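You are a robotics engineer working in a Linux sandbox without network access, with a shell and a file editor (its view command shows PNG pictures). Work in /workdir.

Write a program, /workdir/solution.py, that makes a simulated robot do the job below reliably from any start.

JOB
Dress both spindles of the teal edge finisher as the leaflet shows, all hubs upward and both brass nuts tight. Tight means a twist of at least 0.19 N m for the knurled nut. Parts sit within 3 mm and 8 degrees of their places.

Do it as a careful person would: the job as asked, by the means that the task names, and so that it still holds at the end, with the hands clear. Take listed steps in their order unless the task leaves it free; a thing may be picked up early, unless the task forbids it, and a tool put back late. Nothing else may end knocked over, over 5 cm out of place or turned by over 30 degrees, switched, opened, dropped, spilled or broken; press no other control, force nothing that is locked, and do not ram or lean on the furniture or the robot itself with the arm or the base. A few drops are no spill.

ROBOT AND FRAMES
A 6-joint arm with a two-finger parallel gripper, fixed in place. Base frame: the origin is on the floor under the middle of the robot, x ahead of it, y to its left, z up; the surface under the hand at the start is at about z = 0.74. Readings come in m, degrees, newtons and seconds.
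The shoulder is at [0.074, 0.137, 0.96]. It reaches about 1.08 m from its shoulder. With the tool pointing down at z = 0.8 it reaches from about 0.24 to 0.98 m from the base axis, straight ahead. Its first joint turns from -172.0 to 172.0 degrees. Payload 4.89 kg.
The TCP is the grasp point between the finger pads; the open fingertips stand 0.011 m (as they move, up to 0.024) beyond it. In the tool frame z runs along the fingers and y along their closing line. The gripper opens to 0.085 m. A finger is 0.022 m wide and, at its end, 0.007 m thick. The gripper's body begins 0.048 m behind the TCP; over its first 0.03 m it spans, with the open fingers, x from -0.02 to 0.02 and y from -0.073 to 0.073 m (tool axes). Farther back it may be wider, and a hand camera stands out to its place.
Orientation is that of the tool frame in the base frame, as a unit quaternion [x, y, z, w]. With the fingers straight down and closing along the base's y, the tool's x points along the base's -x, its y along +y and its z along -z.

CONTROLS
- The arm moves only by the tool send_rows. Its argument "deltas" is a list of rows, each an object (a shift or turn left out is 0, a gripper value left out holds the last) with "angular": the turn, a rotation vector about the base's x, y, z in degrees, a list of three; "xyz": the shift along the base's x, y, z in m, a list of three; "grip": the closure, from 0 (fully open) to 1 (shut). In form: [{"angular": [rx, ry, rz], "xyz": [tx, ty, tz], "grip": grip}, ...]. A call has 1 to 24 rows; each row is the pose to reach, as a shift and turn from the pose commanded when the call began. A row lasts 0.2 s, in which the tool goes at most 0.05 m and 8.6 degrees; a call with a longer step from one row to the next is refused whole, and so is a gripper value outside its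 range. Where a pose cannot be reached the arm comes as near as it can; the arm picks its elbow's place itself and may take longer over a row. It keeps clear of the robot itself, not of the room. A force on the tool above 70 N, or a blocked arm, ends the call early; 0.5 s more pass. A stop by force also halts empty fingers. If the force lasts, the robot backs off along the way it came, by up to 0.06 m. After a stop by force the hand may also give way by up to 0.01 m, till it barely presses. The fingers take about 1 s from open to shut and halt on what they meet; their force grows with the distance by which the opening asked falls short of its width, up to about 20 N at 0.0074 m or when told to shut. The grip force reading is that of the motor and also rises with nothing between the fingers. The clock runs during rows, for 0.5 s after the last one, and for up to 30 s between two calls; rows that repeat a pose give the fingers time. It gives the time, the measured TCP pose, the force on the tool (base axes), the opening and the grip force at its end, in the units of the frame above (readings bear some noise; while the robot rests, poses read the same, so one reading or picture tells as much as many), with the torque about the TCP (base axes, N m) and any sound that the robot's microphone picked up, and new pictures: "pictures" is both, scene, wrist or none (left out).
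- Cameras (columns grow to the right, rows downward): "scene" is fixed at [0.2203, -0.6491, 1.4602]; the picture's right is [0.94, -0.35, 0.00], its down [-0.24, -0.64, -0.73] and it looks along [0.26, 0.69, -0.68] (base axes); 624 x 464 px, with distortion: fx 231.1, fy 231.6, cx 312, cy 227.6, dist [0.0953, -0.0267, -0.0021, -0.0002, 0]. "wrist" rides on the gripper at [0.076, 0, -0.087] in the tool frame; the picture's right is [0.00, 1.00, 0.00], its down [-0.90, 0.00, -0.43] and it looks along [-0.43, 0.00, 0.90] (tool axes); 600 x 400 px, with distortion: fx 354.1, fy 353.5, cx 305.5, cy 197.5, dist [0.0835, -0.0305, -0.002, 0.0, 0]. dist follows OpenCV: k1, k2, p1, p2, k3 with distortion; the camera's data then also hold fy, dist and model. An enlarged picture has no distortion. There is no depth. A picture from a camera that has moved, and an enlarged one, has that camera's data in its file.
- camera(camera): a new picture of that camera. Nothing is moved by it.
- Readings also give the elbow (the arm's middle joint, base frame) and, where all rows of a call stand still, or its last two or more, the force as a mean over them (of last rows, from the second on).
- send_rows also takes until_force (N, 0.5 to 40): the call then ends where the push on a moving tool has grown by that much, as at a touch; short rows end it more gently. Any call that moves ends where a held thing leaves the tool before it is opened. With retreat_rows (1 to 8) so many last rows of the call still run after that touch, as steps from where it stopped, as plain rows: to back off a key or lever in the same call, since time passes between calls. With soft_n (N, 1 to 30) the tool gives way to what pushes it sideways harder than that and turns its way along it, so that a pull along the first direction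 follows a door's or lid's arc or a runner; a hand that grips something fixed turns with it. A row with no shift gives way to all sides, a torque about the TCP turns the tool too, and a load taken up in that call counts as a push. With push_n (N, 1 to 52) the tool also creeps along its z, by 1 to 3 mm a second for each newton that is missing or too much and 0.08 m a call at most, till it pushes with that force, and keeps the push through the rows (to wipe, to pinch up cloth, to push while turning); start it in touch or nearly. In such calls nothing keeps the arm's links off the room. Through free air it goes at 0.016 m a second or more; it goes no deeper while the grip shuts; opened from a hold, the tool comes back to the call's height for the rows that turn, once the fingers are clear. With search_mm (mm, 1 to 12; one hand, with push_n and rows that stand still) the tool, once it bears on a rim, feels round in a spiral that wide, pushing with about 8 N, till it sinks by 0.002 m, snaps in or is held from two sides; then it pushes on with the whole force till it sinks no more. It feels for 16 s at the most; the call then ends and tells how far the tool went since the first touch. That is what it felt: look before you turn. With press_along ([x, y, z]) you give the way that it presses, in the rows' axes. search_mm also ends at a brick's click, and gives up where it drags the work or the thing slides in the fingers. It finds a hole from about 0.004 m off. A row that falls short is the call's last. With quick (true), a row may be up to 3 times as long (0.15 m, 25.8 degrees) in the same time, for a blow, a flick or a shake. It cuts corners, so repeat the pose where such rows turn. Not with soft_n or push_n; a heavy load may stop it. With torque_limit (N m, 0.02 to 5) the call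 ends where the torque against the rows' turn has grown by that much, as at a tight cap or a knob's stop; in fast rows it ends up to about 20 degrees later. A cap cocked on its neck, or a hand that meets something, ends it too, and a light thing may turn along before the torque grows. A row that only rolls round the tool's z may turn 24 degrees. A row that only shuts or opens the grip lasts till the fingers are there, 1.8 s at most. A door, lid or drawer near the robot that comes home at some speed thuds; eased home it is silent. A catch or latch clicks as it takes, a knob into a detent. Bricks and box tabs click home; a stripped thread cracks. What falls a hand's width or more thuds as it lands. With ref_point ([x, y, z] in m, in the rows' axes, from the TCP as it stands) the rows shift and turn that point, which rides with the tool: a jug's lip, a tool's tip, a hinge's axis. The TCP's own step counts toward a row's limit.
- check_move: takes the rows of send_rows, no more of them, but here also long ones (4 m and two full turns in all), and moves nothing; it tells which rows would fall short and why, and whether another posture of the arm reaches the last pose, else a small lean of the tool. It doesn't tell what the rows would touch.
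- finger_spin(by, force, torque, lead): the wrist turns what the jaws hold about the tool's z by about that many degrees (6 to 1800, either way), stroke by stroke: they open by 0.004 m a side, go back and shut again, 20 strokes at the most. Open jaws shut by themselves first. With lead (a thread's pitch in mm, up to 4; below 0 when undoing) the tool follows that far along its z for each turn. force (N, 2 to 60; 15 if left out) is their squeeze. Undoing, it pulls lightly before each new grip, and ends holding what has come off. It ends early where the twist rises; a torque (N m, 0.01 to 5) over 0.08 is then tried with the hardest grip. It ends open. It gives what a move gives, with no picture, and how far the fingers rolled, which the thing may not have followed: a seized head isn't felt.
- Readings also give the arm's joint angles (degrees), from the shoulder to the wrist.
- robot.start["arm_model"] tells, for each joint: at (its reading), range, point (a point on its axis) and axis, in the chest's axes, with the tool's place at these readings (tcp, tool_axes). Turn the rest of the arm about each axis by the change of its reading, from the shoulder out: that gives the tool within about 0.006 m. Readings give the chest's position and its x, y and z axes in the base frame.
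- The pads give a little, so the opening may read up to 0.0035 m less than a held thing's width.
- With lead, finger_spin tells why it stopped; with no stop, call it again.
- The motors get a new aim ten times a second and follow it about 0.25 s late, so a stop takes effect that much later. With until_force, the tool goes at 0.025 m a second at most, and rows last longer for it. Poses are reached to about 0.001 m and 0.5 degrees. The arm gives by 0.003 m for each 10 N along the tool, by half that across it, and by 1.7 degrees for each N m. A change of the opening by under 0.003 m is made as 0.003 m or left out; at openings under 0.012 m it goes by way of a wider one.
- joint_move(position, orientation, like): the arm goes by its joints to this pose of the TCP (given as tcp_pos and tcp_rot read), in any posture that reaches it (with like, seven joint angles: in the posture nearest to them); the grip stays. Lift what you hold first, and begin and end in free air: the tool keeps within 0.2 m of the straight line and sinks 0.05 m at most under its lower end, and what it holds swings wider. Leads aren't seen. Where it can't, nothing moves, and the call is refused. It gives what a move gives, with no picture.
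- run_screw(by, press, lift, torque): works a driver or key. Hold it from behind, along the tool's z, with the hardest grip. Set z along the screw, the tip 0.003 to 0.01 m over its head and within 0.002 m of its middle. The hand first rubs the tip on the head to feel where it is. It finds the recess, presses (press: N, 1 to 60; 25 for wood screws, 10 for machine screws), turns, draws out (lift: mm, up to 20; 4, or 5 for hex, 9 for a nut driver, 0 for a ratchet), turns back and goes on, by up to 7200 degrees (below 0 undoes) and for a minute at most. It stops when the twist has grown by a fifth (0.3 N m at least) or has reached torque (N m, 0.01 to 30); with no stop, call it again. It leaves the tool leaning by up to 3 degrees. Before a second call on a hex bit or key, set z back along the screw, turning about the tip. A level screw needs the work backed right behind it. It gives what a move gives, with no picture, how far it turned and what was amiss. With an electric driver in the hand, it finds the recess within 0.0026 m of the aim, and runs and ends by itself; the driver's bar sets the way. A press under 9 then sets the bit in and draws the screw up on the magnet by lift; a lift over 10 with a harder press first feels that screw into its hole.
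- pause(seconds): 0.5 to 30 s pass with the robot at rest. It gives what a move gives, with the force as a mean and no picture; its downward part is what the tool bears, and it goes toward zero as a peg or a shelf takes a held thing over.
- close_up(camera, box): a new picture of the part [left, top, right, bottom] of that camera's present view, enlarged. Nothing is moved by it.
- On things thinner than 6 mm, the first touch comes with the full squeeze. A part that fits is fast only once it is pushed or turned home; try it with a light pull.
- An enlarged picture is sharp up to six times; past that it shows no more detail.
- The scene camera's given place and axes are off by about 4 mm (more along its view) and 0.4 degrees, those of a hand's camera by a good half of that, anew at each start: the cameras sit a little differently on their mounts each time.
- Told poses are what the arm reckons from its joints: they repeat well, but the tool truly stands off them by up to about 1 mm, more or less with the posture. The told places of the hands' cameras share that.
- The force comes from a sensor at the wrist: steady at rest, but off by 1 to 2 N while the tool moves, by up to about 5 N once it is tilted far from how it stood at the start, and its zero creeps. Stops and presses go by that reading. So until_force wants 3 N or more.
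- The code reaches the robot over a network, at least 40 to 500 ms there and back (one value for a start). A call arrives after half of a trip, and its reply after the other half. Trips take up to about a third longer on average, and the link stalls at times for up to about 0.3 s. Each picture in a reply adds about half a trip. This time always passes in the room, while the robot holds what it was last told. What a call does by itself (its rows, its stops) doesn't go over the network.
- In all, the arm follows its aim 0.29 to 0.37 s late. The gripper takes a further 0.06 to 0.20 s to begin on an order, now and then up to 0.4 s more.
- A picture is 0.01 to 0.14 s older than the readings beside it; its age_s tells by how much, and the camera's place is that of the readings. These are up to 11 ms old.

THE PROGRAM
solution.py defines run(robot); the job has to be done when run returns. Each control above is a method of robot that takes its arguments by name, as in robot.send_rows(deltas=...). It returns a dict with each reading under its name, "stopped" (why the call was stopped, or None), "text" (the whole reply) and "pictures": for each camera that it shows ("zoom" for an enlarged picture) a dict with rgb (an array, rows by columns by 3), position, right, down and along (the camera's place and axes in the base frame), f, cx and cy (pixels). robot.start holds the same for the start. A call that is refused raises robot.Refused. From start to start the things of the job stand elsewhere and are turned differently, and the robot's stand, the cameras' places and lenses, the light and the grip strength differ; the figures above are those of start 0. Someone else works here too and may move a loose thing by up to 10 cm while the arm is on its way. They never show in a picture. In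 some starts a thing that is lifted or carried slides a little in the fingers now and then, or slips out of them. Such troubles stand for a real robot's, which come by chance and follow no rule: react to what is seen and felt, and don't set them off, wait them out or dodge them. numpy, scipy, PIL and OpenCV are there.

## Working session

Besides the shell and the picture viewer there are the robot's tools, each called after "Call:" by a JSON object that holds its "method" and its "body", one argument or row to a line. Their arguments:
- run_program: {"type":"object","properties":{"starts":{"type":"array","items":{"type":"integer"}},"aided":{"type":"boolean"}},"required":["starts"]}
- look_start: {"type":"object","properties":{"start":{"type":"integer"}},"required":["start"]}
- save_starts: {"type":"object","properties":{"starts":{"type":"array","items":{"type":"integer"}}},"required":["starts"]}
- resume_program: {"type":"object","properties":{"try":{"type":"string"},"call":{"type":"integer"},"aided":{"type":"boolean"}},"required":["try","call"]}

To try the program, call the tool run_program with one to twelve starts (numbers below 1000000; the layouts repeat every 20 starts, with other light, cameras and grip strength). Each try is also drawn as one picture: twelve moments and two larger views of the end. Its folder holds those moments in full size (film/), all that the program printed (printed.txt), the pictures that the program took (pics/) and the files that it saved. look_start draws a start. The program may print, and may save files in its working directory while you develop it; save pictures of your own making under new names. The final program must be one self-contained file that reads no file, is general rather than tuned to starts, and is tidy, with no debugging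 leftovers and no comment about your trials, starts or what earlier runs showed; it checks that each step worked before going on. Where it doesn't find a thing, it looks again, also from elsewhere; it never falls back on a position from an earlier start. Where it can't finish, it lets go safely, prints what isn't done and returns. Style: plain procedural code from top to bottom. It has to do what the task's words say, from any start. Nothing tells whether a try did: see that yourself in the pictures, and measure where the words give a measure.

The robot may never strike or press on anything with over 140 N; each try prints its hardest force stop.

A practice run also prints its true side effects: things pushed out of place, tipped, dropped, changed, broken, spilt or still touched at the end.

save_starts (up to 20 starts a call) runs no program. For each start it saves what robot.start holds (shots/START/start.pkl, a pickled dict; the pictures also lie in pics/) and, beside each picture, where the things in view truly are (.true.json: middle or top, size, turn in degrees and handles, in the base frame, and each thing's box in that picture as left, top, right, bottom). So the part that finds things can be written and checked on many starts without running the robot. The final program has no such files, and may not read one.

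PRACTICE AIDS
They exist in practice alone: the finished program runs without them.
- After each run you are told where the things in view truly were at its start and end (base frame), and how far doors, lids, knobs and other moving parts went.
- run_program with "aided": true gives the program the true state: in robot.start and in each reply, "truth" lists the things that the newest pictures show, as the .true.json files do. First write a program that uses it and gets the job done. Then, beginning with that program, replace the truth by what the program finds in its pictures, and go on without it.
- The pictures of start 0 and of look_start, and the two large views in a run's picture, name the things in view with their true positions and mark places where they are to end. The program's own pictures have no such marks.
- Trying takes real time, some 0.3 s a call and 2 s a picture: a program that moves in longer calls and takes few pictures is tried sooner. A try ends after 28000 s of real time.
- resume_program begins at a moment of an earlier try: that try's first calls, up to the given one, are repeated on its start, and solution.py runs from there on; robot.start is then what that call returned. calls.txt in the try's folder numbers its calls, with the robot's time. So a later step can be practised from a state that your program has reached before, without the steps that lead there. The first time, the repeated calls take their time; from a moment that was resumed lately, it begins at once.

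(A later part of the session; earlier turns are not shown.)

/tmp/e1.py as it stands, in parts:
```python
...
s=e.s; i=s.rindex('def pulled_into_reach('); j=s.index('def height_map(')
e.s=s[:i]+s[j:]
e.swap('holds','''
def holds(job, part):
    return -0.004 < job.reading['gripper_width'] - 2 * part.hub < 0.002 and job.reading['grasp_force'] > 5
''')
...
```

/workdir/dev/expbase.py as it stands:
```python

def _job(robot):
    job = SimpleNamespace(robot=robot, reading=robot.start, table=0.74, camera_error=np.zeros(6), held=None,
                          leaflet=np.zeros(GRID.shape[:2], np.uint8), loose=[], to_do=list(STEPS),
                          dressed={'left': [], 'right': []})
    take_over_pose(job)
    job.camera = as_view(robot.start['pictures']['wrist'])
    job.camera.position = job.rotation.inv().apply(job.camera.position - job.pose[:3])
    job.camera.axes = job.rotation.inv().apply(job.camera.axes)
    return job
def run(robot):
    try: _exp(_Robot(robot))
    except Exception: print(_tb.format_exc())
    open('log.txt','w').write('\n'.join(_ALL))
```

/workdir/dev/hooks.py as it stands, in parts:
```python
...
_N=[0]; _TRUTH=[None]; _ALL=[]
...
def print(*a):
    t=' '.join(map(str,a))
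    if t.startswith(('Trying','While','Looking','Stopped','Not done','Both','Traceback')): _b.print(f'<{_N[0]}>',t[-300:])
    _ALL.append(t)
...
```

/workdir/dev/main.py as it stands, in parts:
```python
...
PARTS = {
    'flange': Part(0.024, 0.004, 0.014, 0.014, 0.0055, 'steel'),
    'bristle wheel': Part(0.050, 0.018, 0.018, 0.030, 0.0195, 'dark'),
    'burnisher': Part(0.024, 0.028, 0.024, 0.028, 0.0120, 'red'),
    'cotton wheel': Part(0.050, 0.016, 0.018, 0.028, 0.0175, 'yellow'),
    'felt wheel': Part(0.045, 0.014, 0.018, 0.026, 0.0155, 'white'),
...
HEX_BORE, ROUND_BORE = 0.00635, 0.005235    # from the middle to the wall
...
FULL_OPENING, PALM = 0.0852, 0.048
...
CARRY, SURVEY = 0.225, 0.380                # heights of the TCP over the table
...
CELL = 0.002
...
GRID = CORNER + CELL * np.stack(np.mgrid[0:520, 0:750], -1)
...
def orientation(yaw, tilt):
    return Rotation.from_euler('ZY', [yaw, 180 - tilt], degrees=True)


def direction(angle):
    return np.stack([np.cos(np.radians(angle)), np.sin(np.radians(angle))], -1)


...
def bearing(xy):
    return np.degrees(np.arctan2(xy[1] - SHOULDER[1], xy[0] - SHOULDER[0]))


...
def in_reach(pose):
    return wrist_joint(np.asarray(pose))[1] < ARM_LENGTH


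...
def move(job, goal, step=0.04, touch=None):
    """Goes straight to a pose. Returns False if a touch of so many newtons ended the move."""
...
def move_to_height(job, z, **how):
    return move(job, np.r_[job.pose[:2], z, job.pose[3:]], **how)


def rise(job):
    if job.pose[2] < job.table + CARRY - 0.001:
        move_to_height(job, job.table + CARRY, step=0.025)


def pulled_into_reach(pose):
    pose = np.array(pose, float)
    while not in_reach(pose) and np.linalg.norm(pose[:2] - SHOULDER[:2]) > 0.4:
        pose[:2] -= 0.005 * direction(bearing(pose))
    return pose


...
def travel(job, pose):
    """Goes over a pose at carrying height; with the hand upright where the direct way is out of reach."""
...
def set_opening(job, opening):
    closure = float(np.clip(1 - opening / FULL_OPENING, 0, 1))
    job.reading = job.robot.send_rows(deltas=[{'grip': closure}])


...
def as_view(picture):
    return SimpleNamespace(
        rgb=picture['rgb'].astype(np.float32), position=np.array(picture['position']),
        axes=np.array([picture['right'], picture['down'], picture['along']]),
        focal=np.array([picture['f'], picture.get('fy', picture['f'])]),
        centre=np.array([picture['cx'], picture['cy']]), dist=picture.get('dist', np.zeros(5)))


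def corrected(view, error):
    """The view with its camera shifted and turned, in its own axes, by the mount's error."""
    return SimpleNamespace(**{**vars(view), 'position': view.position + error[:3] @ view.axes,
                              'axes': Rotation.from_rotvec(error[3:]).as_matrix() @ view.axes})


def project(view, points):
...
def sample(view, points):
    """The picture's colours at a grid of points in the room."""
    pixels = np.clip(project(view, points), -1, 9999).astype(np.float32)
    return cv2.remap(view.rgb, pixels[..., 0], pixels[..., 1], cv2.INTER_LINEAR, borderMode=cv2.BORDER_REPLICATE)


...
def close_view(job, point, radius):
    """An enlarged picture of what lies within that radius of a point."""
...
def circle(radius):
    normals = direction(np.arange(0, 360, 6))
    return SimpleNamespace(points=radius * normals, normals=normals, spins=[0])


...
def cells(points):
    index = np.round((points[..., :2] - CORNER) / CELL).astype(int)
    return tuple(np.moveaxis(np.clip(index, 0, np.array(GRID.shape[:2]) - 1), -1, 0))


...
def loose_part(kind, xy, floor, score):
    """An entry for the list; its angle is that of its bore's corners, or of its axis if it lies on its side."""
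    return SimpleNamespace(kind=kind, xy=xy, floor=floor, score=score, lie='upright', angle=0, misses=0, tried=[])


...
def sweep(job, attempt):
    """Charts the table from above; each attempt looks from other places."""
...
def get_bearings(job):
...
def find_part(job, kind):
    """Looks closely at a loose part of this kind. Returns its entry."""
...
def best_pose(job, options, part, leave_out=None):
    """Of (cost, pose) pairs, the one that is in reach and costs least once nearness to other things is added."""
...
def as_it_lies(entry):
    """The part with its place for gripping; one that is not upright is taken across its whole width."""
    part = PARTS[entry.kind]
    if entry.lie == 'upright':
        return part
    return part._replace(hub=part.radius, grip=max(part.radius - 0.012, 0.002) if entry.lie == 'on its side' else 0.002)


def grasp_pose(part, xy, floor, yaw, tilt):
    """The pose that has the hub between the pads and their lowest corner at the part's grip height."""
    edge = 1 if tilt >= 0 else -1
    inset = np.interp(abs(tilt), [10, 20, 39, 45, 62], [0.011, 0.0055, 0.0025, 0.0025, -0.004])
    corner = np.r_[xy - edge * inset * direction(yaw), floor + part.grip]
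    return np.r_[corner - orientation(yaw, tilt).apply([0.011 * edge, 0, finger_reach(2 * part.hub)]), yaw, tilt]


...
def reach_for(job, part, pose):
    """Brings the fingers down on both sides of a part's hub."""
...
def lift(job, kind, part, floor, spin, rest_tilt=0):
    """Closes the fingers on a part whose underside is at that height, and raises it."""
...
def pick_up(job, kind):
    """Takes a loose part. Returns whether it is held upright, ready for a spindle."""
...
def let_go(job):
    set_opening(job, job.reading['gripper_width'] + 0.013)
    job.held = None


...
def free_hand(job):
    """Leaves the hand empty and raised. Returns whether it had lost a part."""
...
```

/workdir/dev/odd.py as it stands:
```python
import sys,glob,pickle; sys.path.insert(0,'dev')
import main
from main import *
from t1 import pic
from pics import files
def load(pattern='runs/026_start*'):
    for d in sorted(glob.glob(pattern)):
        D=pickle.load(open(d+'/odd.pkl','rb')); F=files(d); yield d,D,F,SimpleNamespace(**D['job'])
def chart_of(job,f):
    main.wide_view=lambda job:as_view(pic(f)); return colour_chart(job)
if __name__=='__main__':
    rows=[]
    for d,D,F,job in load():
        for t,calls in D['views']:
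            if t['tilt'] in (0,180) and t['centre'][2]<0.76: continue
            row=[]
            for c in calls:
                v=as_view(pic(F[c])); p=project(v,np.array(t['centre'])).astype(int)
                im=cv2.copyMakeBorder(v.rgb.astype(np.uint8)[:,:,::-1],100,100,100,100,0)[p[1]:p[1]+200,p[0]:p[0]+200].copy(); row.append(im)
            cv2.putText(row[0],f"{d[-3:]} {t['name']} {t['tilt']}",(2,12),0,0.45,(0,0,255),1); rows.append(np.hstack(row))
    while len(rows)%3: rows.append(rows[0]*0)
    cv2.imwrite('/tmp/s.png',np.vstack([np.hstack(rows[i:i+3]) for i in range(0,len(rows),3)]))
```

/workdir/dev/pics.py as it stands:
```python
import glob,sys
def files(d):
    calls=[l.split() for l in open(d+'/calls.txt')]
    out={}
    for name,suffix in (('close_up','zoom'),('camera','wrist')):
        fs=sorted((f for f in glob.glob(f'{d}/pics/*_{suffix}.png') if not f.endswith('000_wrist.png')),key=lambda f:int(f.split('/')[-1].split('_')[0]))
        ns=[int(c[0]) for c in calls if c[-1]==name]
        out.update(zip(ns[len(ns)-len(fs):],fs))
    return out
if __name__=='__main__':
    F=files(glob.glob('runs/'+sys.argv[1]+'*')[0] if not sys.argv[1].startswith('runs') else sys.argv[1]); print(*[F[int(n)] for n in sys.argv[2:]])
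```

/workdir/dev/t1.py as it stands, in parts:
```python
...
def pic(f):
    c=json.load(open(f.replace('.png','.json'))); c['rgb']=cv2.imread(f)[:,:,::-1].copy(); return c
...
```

```bash
cd /workdir; cat > dev/t13.py <<'E'
import sys; sys.path.insert(0,'dev')
from odd import *
PAL={'table':(120,120,120),'steel':(255,200,150),'white':(255,255,255),'dark':(0,0,0),'yellow':(0,220,220),'red':(0,0,200),'blue':(255,0,0),'teal':(140,140,0),'wood':(60,120,200)}
def show(ch,xy,half=0.12,scale=3):
    i,j=cells(np.array(xy)); n=int(half/CELL); sl=np.s_[max(i-n,0):i+n,max(j-n,0):j+n]
    rgb=sample(ch.view,np.dstack([GRID,np.full(GRID.shape[:2],ch.level)]))[sl][:,:,::-1].astype(np.uint8)
    m=np.zeros_like(rgb)+np.uint8([60,0,60])
    for k,c in PAL.items(): m[ch.masks[k][sl]]=c
    return cv2.resize(np.vstack([rgb[::-1,::-1],m[::-1,::-1]]),None,fx=scale,fy=scale,interpolation=0)
if __name__=='__main__':
    d='runs/024_start219'; F=files(d); job=SimpleNamespace(**pickle.load(open(d+'/job.pkl','rb')))
    ims=[]
    for c in sorted(F):
        if 97<c<117 and 'wrist' in F[c]:
            ch=chart_of(job,F[c])
            if ch.seen[cells(np.array([0.75,-0.05]))]: ims.append(show(ch,[0.78,-0.08],0.16,2)); print(c,ch.view.position)
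    cv2.imwrite('/tmp/s.png',np.hstack(ims))
E
python3 dev/t13.py
```

```text
102 [ 0.2937 -0.0401  1.207 ]
106 [0.494  0.2501 1.207 ]
108 [ 0.4938 -0.0402  1.2071]
110 [ 0.4934 -0.3301  1.2068]
112 [ 0.64   -0.329   1.1926]
114 [ 0.6398 -0.0394  1.1925]
116 [0.6397 0.2504 1.1928]
```

View /tmp/s.png

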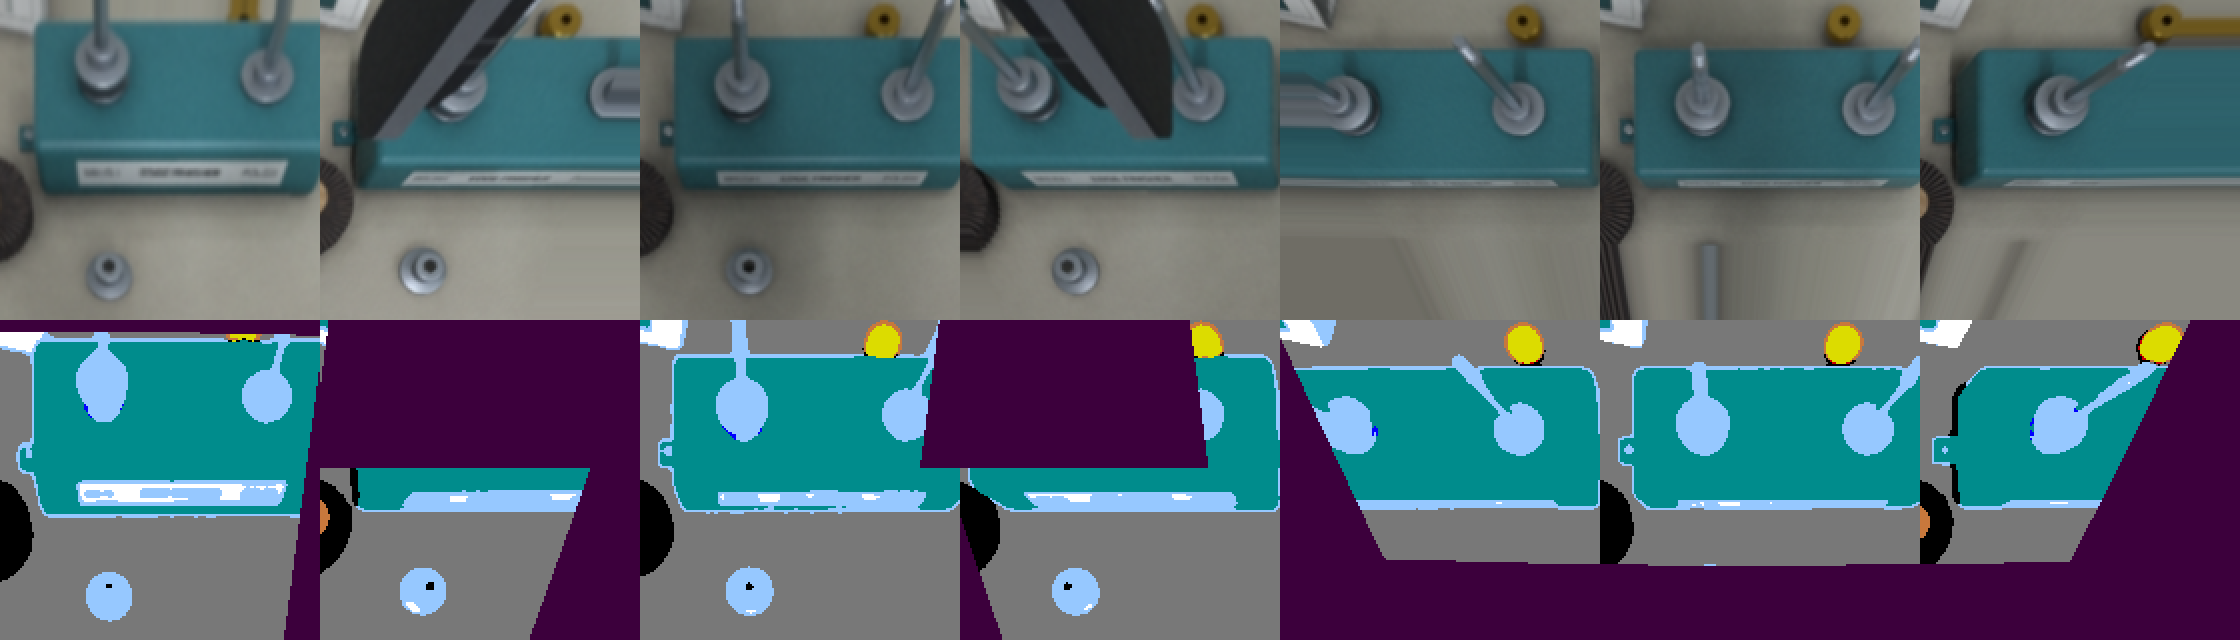

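```bash
cd /workdir; grep -n "left the tool;.*measured one $\|=====\|Stopped" runs/024_start219/log.txt | cut -c1-160; python3 - <<'E'
import sys; sys.path.insert(0,'dev')
from t13 import *
d='runs/024_start219'; F=files(d); job=SimpleNamespace(**pickle.load(open(d+'/job.pkl','rb')))
ims=[]
for c in sorted(F):
    if 130<c and 'wrist' in F[c]:
        ch=chart_of(job,F[c])
        if ch.seen[cells(np.array([0.745,-0.08]))]: ims.append(show(ch,[0.76,-0.09],0.1,2)); print(c,ch.view.position)
ims=ims[:16]
while len(ims)%8: ims.append(ims[0]*0)
cv2.imwrite('/tmp/s.png',np.vstack([np.hstack(ims[i:i+8]) for i in range(0,len(ims),8)]))
E
```

```text
46:===== flange left t 91.6 call 42
76:===== flange right t 139.7 call 64
106:  [91] t=201.2 p=[0.6768, -0.0276, 0.9655] F=[-0.1, -0.3, -0.6] T=[0.07, -0.03, -0.02] w=0.0 g=12.6 stopped in row 9: the held thing left the tool; the comm
132:  [129] t=273.0 p=[0.7731, -0.1291, 0.965] F=[-0.1, -0.2, -0.2] T=[0.04, -0.03, 0.0] w=0.0 g=20.7 stopped in row 5: the held thing left the tool; the comman
282:Stopped: the flange could not be fitted on the right spindle
140 [ 0.294  -0.0399  1.2069]
144 [0.4938 0.2504 1.207 ]
146 [ 0.494  -0.0398  1.2068]
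148 [ 0.4937 -0.3302  1.2076]
150 [ 0.6395 -0.3303  1.1924]
152 [ 0.6396 -0.0399  1.1926]
154 [0.6393 0.2503 1.1919]
```

View /tmp/s.png

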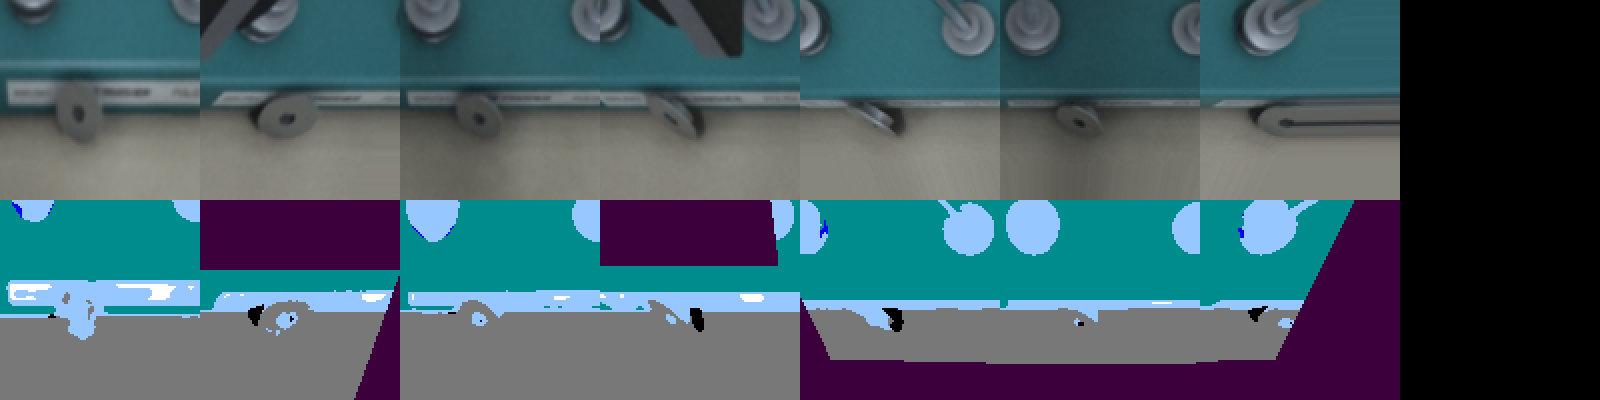

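```bash
cd /workdir; cat > dev/exp10.py <<'E'

NAME={'steel flange':'flange','grooved burnisher':'burnisher','knurled nut':'nut'}
def _parts(T): return [dict(t,name=NAME.get(t['name'],t['name'])) for t in T if NAME.get(t['name'],t['name']) in PARTS]
def _near(job,kind,xy):
    T=[t for t in _parts(job.robot.camera(camera='wrist')['truth']) if t['name']==kind]
    return min(T,key=lambda t:np.linalg.norm(t['centre'][:2]-xy),default=None)
def _exp(robot):
    job=_job(robot); get_bearings(job)
    rng=np.random.default_rng(int(abs(robot.start['tcp_pos'][0])*1e4)); mid=(job.spindles['left']+job.spindles['right'])/2
    data={'views':[]}
    def record(t):
        calls=[]; xy=np.array(t['centre'][:2])+rng.normal(0,0.007,2); rise(job); set_opening(job,FULL_OPENING)
        for turn in (-110,0,110):
            yaw=bearing(xy)+turn
            travel(job,pulled_into_reach([*xy-0.06*direction(yaw),job.table+CARRY,yaw,0])); close_view(job,np.r_[xy,job.table+0.03],PARTS[t['name']].radius+0.045); calls.append(_N[0])
        data['views'].append((t,xy,calls)); _b.print(t['name'],t['centre'],t['tilt'])
    # leaning flanges and nuts
    slots=[-0.1,0.1,-0.03,0.04]
    for kind in ('flange','flange','nut'):
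        slot=slots.pop(0); P=PARTS[kind]
        for attempt in range(3):
            try:
                job.loose=[e for e in job.loose if e.score>0.6]
                e=find_part(job,kind); part=as_it_lies(e)
                _,pose=best_pose(job,[(abs(turn),grasp_pose(part,e.xy,e.floor,bearing(e.xy)+turn,-45)) for turn in range(-120,121,30)],part,e.xy)
                if pose is None: break
                reach_for(job,part,pose); lift(job,kind,part,e.floor,0)
                tilt=rng.uniform(12,32); xy=mid+[-0.06-P.radius*0.62,slot]; yaw=rng.uniform(-25,25)
                goal=np.r_[np.r_[xy,job.table+P.radius+0.004]-orientation(yaw,tilt).apply([-0.006,0,0.019]),yaw,tilt]
                travel(job,goal); move(job,goal,step=0.005,touch=4); let_go(job); job.robot.pause(seconds=1.5); rise(job); set_opening(job,FULL_OPENING)
                move(job,[*xy,job.table+CARRY,0,0]); t=_near(job,kind,xy)
                if t and t['tilt'] not in (0,180): record(t); break
                if t: job.loose.append(loose_part(kind,np.array(t['centre'][:2]),job.table,3))
            except Setback as s:
                _b.print('x',s); free_hand(job)
    for kind in ('burnisher','spacer','bristle wheel','felt wheel','nut','cotton wheel'):
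        try:
            job.loose=[e for e in job.loose if e.score>0.6]; pick_up(job,kind)
            P=PARTS[kind]; mode=rng.choice(['edge','edge','wheel'])
            wheels=[e for e in job.loose if 'wheel' in e.kind and e.score>0.7 and in_reach([*e.xy,job.table+CARRY,0,0])]
            if mode=='wheel' and wheels:
                xy=wheels[rng.integers(len(wheels))].xy+rng.uniform(0.04,0.05+P.radius*0.4)*direction(rng.uniform(0,360)); z=0.07
            else:
                side=rng.integers(1,4); u=rng.uniform(-1,1); out=rng.uniform(0.1,0.4)*P.radius
                xy=mid+[(-0.06-out,0.13*u),(0.06+out,0.13*u),(0.05*u,-0.138-out),(0.05*u,0.138+out)][side]; z=0.09
            pose=pulled_into_reach([*xy,job.table+CARRY,bearing(xy)+(-175 if xy[0]>mid[0]+0.03 else 0),job.pose[4]]); travel(job,pose)
            try: move_to_height(job,job.table+z,step=0.005,touch=4)
            except Setback: pass
            let_go(job); job.robot.pause(seconds=2.0); rise(job); set_opening(job,FULL_OPENING); t=_near(job,kind,xy)
            if t and t['centre'][2]>0.7: record(t)
        except Setback as s:
            free_hand(job)
    data['sweep']=_N[0]; data['job']={k:v for k,v in vars(job).items() if k not in('robot','camera','reading')}
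    T={}
    def spy(job):
        r=job.robot.camera(camera='wrist')
        for t in _parts(r['truth']): T[tuple(t['centre'])]=t
        return as_view(r['pictures']['wrist'])
    globals()['wide_view']=spy
    sweep(job,0); data['sweep_end']=_N[0]; data['truth']=list(T.values())
    _pickle.dump(data,open('odd.pkl','wb'))
E
cat dev/main.py dev/hooks.py dev/expbase.py dev/exp10.py > solution.py
```

```text
(no output)
```

Call:
{"method": "run_program", "body": {
  "starts": [200,202,204,205,210,212],
  "aided": true
}}

```text
start 200: the program ran to its end; ended at 737 s after 342 calls; force stops 0; side effects: none; picture: runs/027_start200/film.png
truly, at the start (base frame, m): steel flange middle [0.669, 0.329, 0.747], turned 99.0 degrees; bristle wheel middle [0.792, 0.291, 0.755], turned 97.0 degrees; grooved burnisher middle [0.508, 0.22, 0.754], turned -126.0 degrees; steel flange middle [0.862, 0.051, 0.747], turned 63.0 degrees; cotton wheel middle [0.509, -0.079, 0.754], turned 144.0 degrees; felt wheel middle [0.64, -0.257, 0.753], turned 19.0 degrees; spacer middle [0.839, -0.142, 0.746], turned -151.0 degrees; knurled nut middle [0.774, 0.468, 0.748], turned -72.0 degrees; knurled nut middle [0.57, 0.051, 0.748], turned 68.0 degrees
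truly, at the end (base frame, m): steel flange middle [0.628, 0.15, 0.747], turned -44.0 degrees; bristle wheel middle [0.518, 0.022, 0.755], turned 69.0 degrees; grooved burnisher middle [0.704, -0.2, 0.754], turned 170.0 degrees; steel flange middle [0.564, -0.053, 0.747], turned 47.0 degrees; cotton wheel middle [0.722, -0.092, 0.804], turned 62.0 degrees; felt wheel middle [0.799, 0.118, 0.783], turned -107.0 degrees; spacer middle [0.851, -0.225, 0.746], turned -154.0 degrees; knurled nut middle [0.681, -0.083, 0.815], turned 158.0 degrees; knurled nut middle [0.606, 0.023, 0.757], turned -177.0 degrees; leaflet middle [1.017, 0.394, 0.873], turned -85.0 degrees
x stopped in row 9: the held thing left the tool; the commanded pose is now the measured one
flange [0.569, -0.059, 0.75] 168
x the hand met something on its way down
nut [0.574, 0.021, 0.757] 90
burnisher [0.704, -0.2, 0.754] 180
bristle wheel [0.519, -0.022, 0.77] 19
felt wheel [0.799, 0.118, 0.783] 52
nut [0.488, -0.119, 0.764] 0
cotton wheel [0.722, -0.092, 0.804] 5

start 202: the program ran to its end; ended at 675 s after 325 calls; force stops 0; side effects: none; picture: runs/027_start202/film.png
truly, at the start (base frame, m): steel flange middle [0.575, -0.056, 0.747], turned 68.0 degrees; bristle wheel middle [0.786, 0.361, 0.755], turned 129.0 degrees; grooved burnisher middle [0.517, 0.087, 0.754], turned -159.0 degrees; steel flange middle [0.903, -0.027, 0.747], turned 87.0 degrees; cotton wheel middle [0.665, -0.432, 0.754], turned 64.0 degrees; felt wheel middle [0.866, -0.194, 0.753], turned -97.0 degrees; spacer middle [0.675, -0.262, 0.746], turned 175.0 degrees; knurled nut middle [0.624, 0.242, 0.748], turned 33.0 degrees; knurled nut middle [0.661, -0.188, 0.748], turned 173.0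 degrees
truly, at the end (base frame, m): steel flange middle [0.633, -0.099, 0.747], turned 37.0 degrees; bristle wheel middle [0.817, 0.121, 0.781], turned -58.0 degrees; grooved burnisher middle [0.763, 0.2, 0.754], turned -25.0 degrees; steel flange middle [0.903, -0.027, 0.747], turned 87.0 degrees; cotton wheel middle [0.665, -0.432, 0.754], turned 64.0 degrees; felt wheel middle [0.669, -0.486, 0.768], turned -127.0 degrees; spacer middle [0.783, 0.029, 0.753], turned 90.0 degrees; knurled nut middle [0.706, -0.418, 0.764], turned -27.0 degrees; knurled nut middle [0.643, -0.032, 0.755], turned -133.0 degrees; leaflet middle [0.996, 0.311, 0.873], turned -87.0 degrees
x the hand met something on its way down
x the hand met something on its way down
x the hand met something on its way down
nut [0.643, -0.032, 0.755] 49
burnisher [0.763, 0.2, 0.754] 180
spacer [0.783, 0.029, 0.753] 90
bristle wheel [0.817, 0.121, 0.781] 35
felt wheel [0.668, -0.486, 0.768] 21
nut [0.706, -0.418, 0.764] 0

start 204: the program ran to its end; ended at 697 s after 335 calls; force stops 0; side effects: fin burnisher on the floor; picture: runs/027_start204/film.png
truly, at the start (base frame, m): steel flange middle [0.853, 0.039, 0.747], turned -133.0 degrees; bristle wheel middle [0.508, 0.052, 0.755], turned -110.0 degrees; grooved burnisher middle [0.721, 0.368, 0.754], turned 173.0 degrees; steel flange middle [0.557, -0.08, 0.747], turned -66.0 degrees; cotton wheel middle [0.827, -0.466, 0.754], turned -38.0 degrees; felt wheel middle [0.872, -0.137, 0.753], turned 179.0 degrees; spacer middle [0.512, -0.322, 0.746], turned -79.0 degrees; knurled nut middle [0.635, 0.228, 0.748], turned -114.0 degrees; knurled nut middle [0.599, -0.17, 0.748], turned -164.0 degrees
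truly, at the end (base frame, m): steel flange middle [0.853, 0.039, 0.747], turned -133.0 degrees; bristle wheel middle [0.83, -0.063, 0.755], turned 79.0 degrees; steel flange middle [0.633, -0.099, 0.747], turned -122.0 degrees; cotton wheel middle [0.715, -0.163, 0.797], turned -15.0 degrees; felt wheel middle [0.712, -0.188, 0.757], turned -142.0 degrees; spacer middle [0.829, -0.181, 0.753], turned 143.0 degrees; knurled nut middle [0.635, 0.228, 0.748], turned -114.0 degrees; knurled nut middle [0.621, -0.131, 0.755], turned -40.0 degrees; leaflet middle [1.0, 0.31, 0.873], turned -93.0 degrees
x the hand met something on its way down
x the hand met something on its way down
x the hand met something on its way down
x the hand met something on its way down
x the hand met something on its way down
x the hand met something on its way down
spacer [0.829, -0.181, 0.753] 90
bristle wheel [0.829, -0.087, 0.768] 16
felt wheel [0.709, -0.16, 0.784] 54
nut [0.621, -0.131, 0.755] 49
cotton wheel [0.715, -0.163, 0.797] 18

start 205: the program ran to its end; ended at 742 s after 352 calls; force stops 0; side effects: none; picture: runs/027_start205/film.png
truly, at the start (base frame, m): steel flange middle [0.564, -0.042, 0.747], turned -102.0 degrees; bristle wheel middle [0.635, 0.374, 0.755], turned -43.0 degrees; grooved burnisher middle [0.589, 0.085, 0.754], turned -46.0 degrees; steel flange middle [0.918, -0.014, 0.747], turned -45.0 degrees; cotton wheel middle [0.572, -0.189, 0.754], turned 97.0 degrees; felt wheel middle [0.881, -0.208, 0.753], turned -14.0 degrees; spacer middle [0.609, -0.429, 0.746], turned -163.0 degrees; knurled nut middle [0.767, 0.445, 0.748], turned -168.0 degrees; knurled nut middle [0.699, -0.267, 0.748], turned 121.0 degrees
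truly, at the end (base frame, m): steel flange middle [0.674, -0.1, 0.747], turned -77.0 degrees; bristle wheel middle [0.728, 0.188, 0.779], turned -65.0 degrees; grooved burnisher middle [0.797, 0.249, 0.754], turned 67.0 degrees; steel flange middle [0.918, -0.014, 0.747], turned -45.0 degrees; cotton wheel middle [0.754, -0.16, 0.787], turned 113.0 degrees; felt wheel middle [0.826, 0.187, 0.753], turned 10.0 degrees; spacer middle [0.898, -0.264, 0.753], turned 17.0 degrees; knurled nut middle [0.767, 0.445, 0.748], turned -168.0 degrees; knurled nut middle [0.568, -0.101, 0.748], turned 143.0 degrees; leaflet middle [1.047, 0.369, 0.873], turned -100.0 degrees
x the hand met something on its way down
x the hand met something on its way down
x the hand met something on its way down
x the hand met something on its way down
x the hand met something on its way down
burnisher [0.797, 0.24, 0.754] 180
spacer [0.898, -0.264, 0.753] 90
bristle wheel [0.73, 0.183, 0.78] 33
felt wheel [0.826, 0.187, 0.753] 0
nut [0.568, -0.101, 0.748] 180
cotton wheel [0.754, -0.16, 0.787] 50

start 210: the program ran to its end; ended at 795 s after 366 calls; force stops 0; side effects: none; picture: runs/027_start210/film.png
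truly, at the start (base frame, m): steel flange middle [0.589, 0.324, 0.747], turned 151.0 degrees; bristle wheel middle [0.58, 0.1, 0.755], turned -97.0 degrees; grooved burnisher middle [0.665, 0.454, 0.754], turned -37.0 degrees; steel flange middle [0.598, -0.122, 0.747], turned 172.0 degrees; cotton wheel middle [0.695, -0.485, 0.754], turned -92.0 degrees; felt wheel middle [0.687, -0.295, 0.753], turned -97.0 degrees; spacer middle [0.57, -0.324, 0.746], turned 101.0 degrees; knurled nut middle [0.531, 0.219, 0.748], turned 48.0 degrees; knurled nut middle [0.583, -0.013, 0.748], turned -164.0 degrees
truly, at the end (base frame, m): steel flange middle [0.681, 0.314, 0.747], turned 155.0 degrees; bristle wheel middle [0.689, -0.195, 0.759], turned -130.0 degrees; grooved burnisher middle [0.729, 0.223, 0.754], turned 86.0 degrees; steel flange middle [0.629, -0.094, 0.747], turned 42.0 degrees; cotton wheel middle [0.794, 0.094, 0.798], turned 135.0 degrees; felt wheel middle [0.686, -0.156, 0.799], turned -81.0 degrees; spacer middle [0.629, 0.053, 0.753], turned 52.0 degrees; knurled nut middle [0.836, 0.118, 0.759], turned 15.0 degrees; knurled nut middle [0.576, -0.01, 0.748], turned -164.0 degrees; leaflet middle [0.935, 0.277, 0.873], turned -90.0 degrees
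x the fingers did not close on the flange
x the hand met something on its way down
x the hand met something on its way down
x the hand met something on its way down
burnisher [0.729, 0.223, 0.754] 180
spacer [0.629, 0.053, 0.753] 90
bristle wheel [0.696, -0.178, 0.781] 36
felt wheel [0.686, -0.156, 0.799] 17
nut [0.836, 0.118, 0.759] 120
cotton wheel [0.794, 0.094, 0.798] 21

start 212: the program ran to its end; ended at 699 s after 310 calls; force stops 0; side effects: none; picture: runs/027_start212/film.png
truly, at the start (base frame, m): steel flange middle [0.612, 0.418, 0.747], turned 111.0 degrees; bristle wheel middle [0.621, -0.038, 0.755], turned 128.0 degrees; grooved burnisher middle [0.647, 0.132, 0.754], turned -132.0 degrees; steel flange middle [0.687, -0.271, 0.747], turned -83.0 degrees; cotton wheel middle [0.875, -0.38, 0.754], turned 126.0 degrees; felt wheel middle [0.891, -0.192, 0.753], turned 131.0 degrees; spacer middle [0.773, -0.228, 0.746], turned 114.0 degrees; knurled nut middle [0.568, 0.113, 0.748], turned 22.0 degrees; knurled nut middle [0.585, -0.359, 0.748], turned 157.0 degrees
truly, at the end (base frame, m): steel flange middle [0.68, 0.102, 0.747], turned 123.0 degrees; bristle wheel middle [0.906, -0.25, 0.77], turned -60.0 degrees; grooved burnisher middle [0.524, -0.038, 0.764], turned -92.0 degrees; steel flange middle [0.64, -0.093, 0.747], turned -161.0 degrees; cotton wheel middle [0.817, -0.237, 0.773], turned -43.0 degrees; felt wheel middle [0.891, -0.191, 0.753], turned 131.0 degrees; spacer middle [0.843, -0.111, 0.746], turned -154.0 degrees; knurled nut middle [0.662, -0.044, 0.748], turned -146.0 degrees; knurled nut middle [0.956, -0.104, 0.748], turned 7.0 degrees; leaflet middle [0.946, 0.322, 0.873],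 turned -85.0 degrees
flange [0.642, -0.097, 0.751] 164
x the hand met something on its way down
nut [0.674, -0.045, 0.758] 127
burnisher [0.554, -0.037, 0.766] 40
spacer [0.843, -0.111, 0.746] 180
bristle wheel [0.898, -0.242, 0.77] 19
nut [0.956, -0.104, 0.748] 0
cotton wheel [0.817, -0.237, 0.773] 24
```

```bash
cd /workdir; cat > dev/t14.py <<'E'
import sys,time; sys.path.insert(0,'dev')
from odd import *
from multiprocessing import Pool
def edge_map(image,blur):
    dx, dy = np.gradient(cv2.GaussianBlur(np.sqrt(image + 4), (0, 0), blur), axis=(0, 1))
    energy = (dx * dx + dy * dy).sum(2)
    return ((dx + 1j * dy) ** 2).sum(2) / (energy + 6 * np.median(energy) + 1e-5)
def rims(kind):
    p=PARTS[kind]; b=ROUND_BORE if kind=='nut' else 0.0067
    r=[(p.radius,0,-1),(p.radius,p.disc,1),(b,0,-2),(b,p.height,2)]
    if p.hub<p.radius: r+=[(p.hub,p.height,1),(p.hub,p.disc,0)]
    return r
def model(kind,lean,az,count=24):
    """points, tangents, radial, face about the disc's middle"""
    p=PARTS[kind]; R=Rotation.from_euler('ZY',[az,lean],degrees=True).as_matrix()
    a=np.arange(count)*360/count; rad=direction(a)@R[:,:2].T; tan=direction(a+90)@R[:,:2].T; n=R[:,2]
    rr=np.array(rims(kind))
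    pts=(rr[:,0,None,None]*rad+(rr[:,1,None,None]-p.disc/2)*n).reshape(-1,3)
    return pts,np.tile(tan,(len(rr),1)),np.tile(rad,(len(rr),1)),np.repeat(rr,count,0),n
def visible(kind,m,to_cam):
    pts,tan,rad,rr,n=m; p=PARTS[kind]; c=n@to_cam; s=rr[:,2]
    vis=(s*c>0.15*(abs(s)==2))|((rad@to_cam>0)&(abs(s)<2))
    if c<0:
        cross=pts+to_cam*((p.disc/2-pts@n)/c)[:,None]
        vis&=(rr[:,1]<=p.disc)&(rr[:,0]==p.radius)|(rr[:,1]==0)|(np.linalg.norm(cross-p.disc/2*n,axis=1)>p.radius)
    return vis
def match(views,key,kind,centres,lean,az):
    m=model(kind,lean,az); mid=centres.mean(0); total=0
    for v in views:
        to=v.position-mid; vis=visible(kind,m,to/np.linalg.norm(to))
        px=project(v,mid+m[0][vis]); t=(project(v,mid+m[0][vis]+1e-3*m[1][vis])-px)@[1j,1]
        w=-np.conj(t)**2/(abs(t)+1e-9); w/=abs(w).sum()
        P=(px[None]+(project(v,centres)-project(v,mid))[:,None]).astype(np.float32)
        e=cv2.remap(getattr(v,key),P,None,cv2.INTER_LINEAR)
        total=total+e[...,0]@w.real-e[...,1]@w.imag
    return total/len(views)
def prep(v,point):
    mm=v.focal[0]*0.001/np.linalg.norm(v.position-point)
    for key,blur in (('coarse',1.2),('fine',0.4)):
        e=edge_map(v.rgb,max(0.8,0.35*mm)); e=np.dstack([e.real,e.imag]).astype(np.float32)
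        setattr(v,key,cv2.GaussianBlur(e,(0,0),blur*mm))
    return v
def support(kind,lean):
    p=PARTS[kind]; s,c=abs(np.sin(np.radians(lean))),np.cos(np.radians(lean))
    return max(p.radius*s+p.disc/2*abs(c),p.hub*s-(p.height-p.disc/2)*c)
def estimate(views,kind,xy,floors,reach=0.024):
    grid=np.stack(np.mgrid[-reach:reach+1e-4:0.002,-reach:reach+1e-4:0.002,0:0.001],-1).reshape(-1,3)
    step=np.degrees(0.0045/PARTS[kind].radius); step=min(step,12); c=[]
    for lean in np.linspace(0,180,int(180/step)+1):
        for az in np.linspace(0,360,int(360/step*np.sin(np.radians(lean)))+1,endpoint=False):
            for f in floors:
                if f>floors[0] and 30<lean<150: continue
                C=grid+np.r_[xy,f+support(kind,lean)]; s=match(views,'coarse',kind,C,lean,az); c.append((s.max(),*C[s.argmax()],lean,az))
    c.sort(reverse=True); out=[]
    from scipy.optimize import minimize
    sc=np.array([0.002,0.002,0.003,6,10])
    for cand in c[:12]:
        x=np.array(cand[1:])
        for key in ('coarse','fine'):
            r=minimize(lambda u:-match(views,key,kind,(x+sc*u)[None,:3],*(x+sc*u)[3:])[0],np.zeros(5),method='Nelder-Mead',options=dict(initial_simplex=np.vstack([np.zeros(5),np.eye(5)]),xatol=0.05,fatol=1e-3)); x=x+sc*r.x
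        out.append((-r.fun,*x))
    return np.array(max(out)),c[0]
def draw(v,kind,x):
    im=v.rgb.astype(np.uint8)[:,:,::-1].copy(); m=model(kind,x[3],x[4],48); to=v.position-x[:3]
    for p in project(v,x[:3]+m[0][visible(kind,m,to/np.linalg.norm(to))]): cv2.circle(im,tuple(int(a) for a in p),2,(0,0,255),-1)
    c=project(v,x[:3]).astype(int); h=int(v.focal[0]*(PARTS[kind].radius+0.02)/np.linalg.norm(to))
    return cv2.resize(cv2.getRectSubPix(im,(2*h,2*h),(float(c[0]),float(c[1]))),(160,160),interpolation=cv2.INTER_AREA)
def cases():
    for d,D,F,job in load('runs/027_start*'):
        for t,xy,calls in D['views']: yield d[-3:],t,xy,[F[c] for c in calls],job.camera_error,job.table
    d='runs/024_start219'; F=files(d); job=SimpleNamespace(**pickle.load(open(d+'/job.pkl','rb')))
    yield '219',{'name':'flange','centre':[0.745,-0.07,0.76],'tilt':-1},np.array([0.738,-0.07]),[F[c] for c in (144,146,148)],job.camera_error,job.table
def work(case):
    cv2.setNumThreads(1); d,t,xy,fs,err,table=case; t0=time.time()
    views=[prep(corrected(as_view(pic(f)),err),np.r_[xy,table+0.02]) for f in fs]
    r,c=estimate(views,t['name'],xy,[table,table+0.017,table+0.05]); p=PARTS[t['name']]
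    mid=r[1:4]+(p.height-p.disc)/2*model(t['name'],*r[4:])[4]
    txt=f"{d} {t['name']:14s} true tilt {t['tilt']:4d} est {r[4]:6.1f} az {r[5]:6.1f} score {r[0]:.2f} coarse {c[0]:.2f} err {np.round(1000*(mid-t['centre']))} {time.time()-t0:.0f}s"
    im=np.hstack([draw(v,t['name'],r[1:]) for v in views]); cv2.putText(im,f"{d} {t['name']} {t['tilt']}/{r[4]:.0f}",(2,12),0,0.45,(255,255,255),1)
    return txt,im
if __name__=='__main__':
    R=Pool(4).map(work,list(cases()),1)
    for t,_ in R: print(t)
    rows=[r[1] for r in R]
    while len(rows)%4: rows.append(rows[0]*0)
    cv2.imwrite('/tmp/s.png',np.vstack([np.hstack(rows[i:i+4]) for i in range(0,len(rows),4)]))
E
nproc; OMP_NUM_THREADS=1 OPENBLAS_NUM_THREADS=1 python3 dev/t14.py
```

```text
2
200 flange         true tilt  168 est  191.9 az   20.4 score 0.72 coarse 0.44 err [-0.  0. -1.] 5s
200 nut            true tilt   90 est   88.1 az  273.9 score 0.58 coarse 0.25 err [ 0.  0. -1.] 4s
200 burnisher      true tilt  180 est  180.5 az   94.9 score 0.73 coarse 0.42 err [ 0.  0. -0.] 5s
200 bristle wheel  true tilt   19 est   17.6 az   92.0 score 0.59 coarse 0.38 err [ 1.  0. -1.] 14s
200 felt wheel     true tilt   52 est   53.4 az   -0.7 score 0.64 coarse 0.44 err [-0.  1. -1.] 13s
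200 nut            true tilt    0 est  177.3 az   54.5 score 0.60 coarse 0.35 err [ 1.  1. -1.] 5s
200 cotton wheel   true tilt    5 est    7.2 az  270.4 score 0.69 coarse 0.44 err [-0.  1. -1.] 15s
202 nut            true tilt   49 est   55.1 az  179.7 score 0.50 coarse 0.38 err [-2.  0.  5.] 5s
202 burnisher      true tilt  180 est    0.1 az  212.4 score 0.80 coarse 0.47 err [ 1.  0. -2.] 5s
202 spacer         true tilt   90 est   95.9 az    2.1 score 0.54 coarse 0.41 err [13.  3. -7.] 5s
202 bristle wheel  true tilt   35 est   34.7 az  362.3 score 0.54 coarse 0.37 err [ 0.  1. -2.] 15s
202 felt wheel     true tilt   21 est   22.0 az  273.3 score 0.78 coarse 0.56 err [ 1.  1. -2.] 13s
202 nut            true tilt    0 est   -0.4 az    3.6 score 0.70 coarse 0.41 err [ 1.  0. -2.] 5s
204 spacer         true tilt   90 est   90.1 az   53.1 score 0.77 coarse 0.43 err [ 0.  0. -1.] 4s
204 bristle wheel  true tilt   16 est   16.1 az  137.4 score 0.67 coarse 0.41 err [ 1.  0. -2.] 15s
204 felt wheel     true tilt   54 est   55.7 az  269.9 score 0.73 coarse 0.50 err [ 0.  0. -0.] 12s
204 nut            true tilt   49 est  129.3 az   71.3 score 0.67 coarse 0.35 err [-0.  1. -1.] 4s
204 cotton wheel   true tilt   18 est   19.3 az  268.9 score 0.79 coarse 0.40 err [ 0.  0. -1.] 14s
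205 burnisher      true tilt  180 est    0.1 az  215.3 score 0.70 coarse 0.37 err [-1.  1. -1.] 5s
205 spacer         true tilt   90 est   90.0 az  107.7 score 0.73 coarse 0.37 err [-0.  1. -1.] 4s
205 bristle wheel  true tilt   33 est   33.3 az   91.3 score 0.50 coarse 0.31 err [-0. -0. -1.] 15s
205 felt wheel     true tilt    0 est    0.7 az  190.5 score 0.62 coarse 0.41 err [-1. -0. -1.] 13s
205 nut            true tilt  180 est   -0.4 az  124.0 score 0.62 coarse 0.38 err [-0.  1. -1.] 4s
205 cotton wheel   true tilt   50 est   50.5 az  269.9 score 0.63 coarse 0.44 err [-1.  0. -1.] 15s
210 burnisher      true tilt  180 est   -0.1 az  352.7 score 0.73 coarse 0.37 err [ 0. -0. -1.] 5s
210 spacer         true tilt   90 est   90.2 az  142.1 score 0.65 coarse 0.32 err [-0. -1. -1.] 4s
210 bristle wheel  true tilt   36 est   36.7 az  269.7 score 0.58 coarse 0.29 err [-1.  0. -1.] 14s
210 felt wheel     true tilt   17 est   17.9 az  267.7 score 0.69 coarse 0.25 err [-1.  0. -2.] 13s
210 nut            true tilt  120 est   80.7 az  188.0 score 0.48 coarse 0.29 err [22. 13. 14.] 4s
210 cotton wheel   true tilt   21 est   21.9 az   -4.6 score 0.64 coarse 0.27 err [-0. -1. -1.] 13s
212 flange         true tilt  164 est  163.7 az  102.6 score 0.69 coarse 0.38 err [ 1.  1. -2.] 5s
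212 nut            true tilt  127 est   83.9 az   51.0 score 0.43 coarse 0.34 err [-28. -13.  -2.] 4s
212 burnisher      true tilt   40 est  138.9 az    0.8 score 0.63 coarse 0.29 err [ 1.  0. -1.] 4s
212 spacer         true tilt  180 est   -0.2 az   19.9 score 0.52 coarse 0.27 err [ 1.  1. -2.] 4s
212 bristle wheel  true tilt   19 est   20.2 az  279.0 score 0.56 coarse 0.31 err [ 0.  0. -2.] 10s
212 nut            true tilt    0 est  180.9 az   22.4 score 0.66 coarse 0.41 err [ 1.  1. -2.] 4s
212 cotton wheel   true tilt   24 est   24.5 az  194.5 score 0.65 coarse 0.43 err [ 2.  0. -2.] 8s
219 flange         true tilt   -1 est  120.6 az  179.1 score 0.96 coarse 0.76 err [  2. -50.  24.] 4s
```

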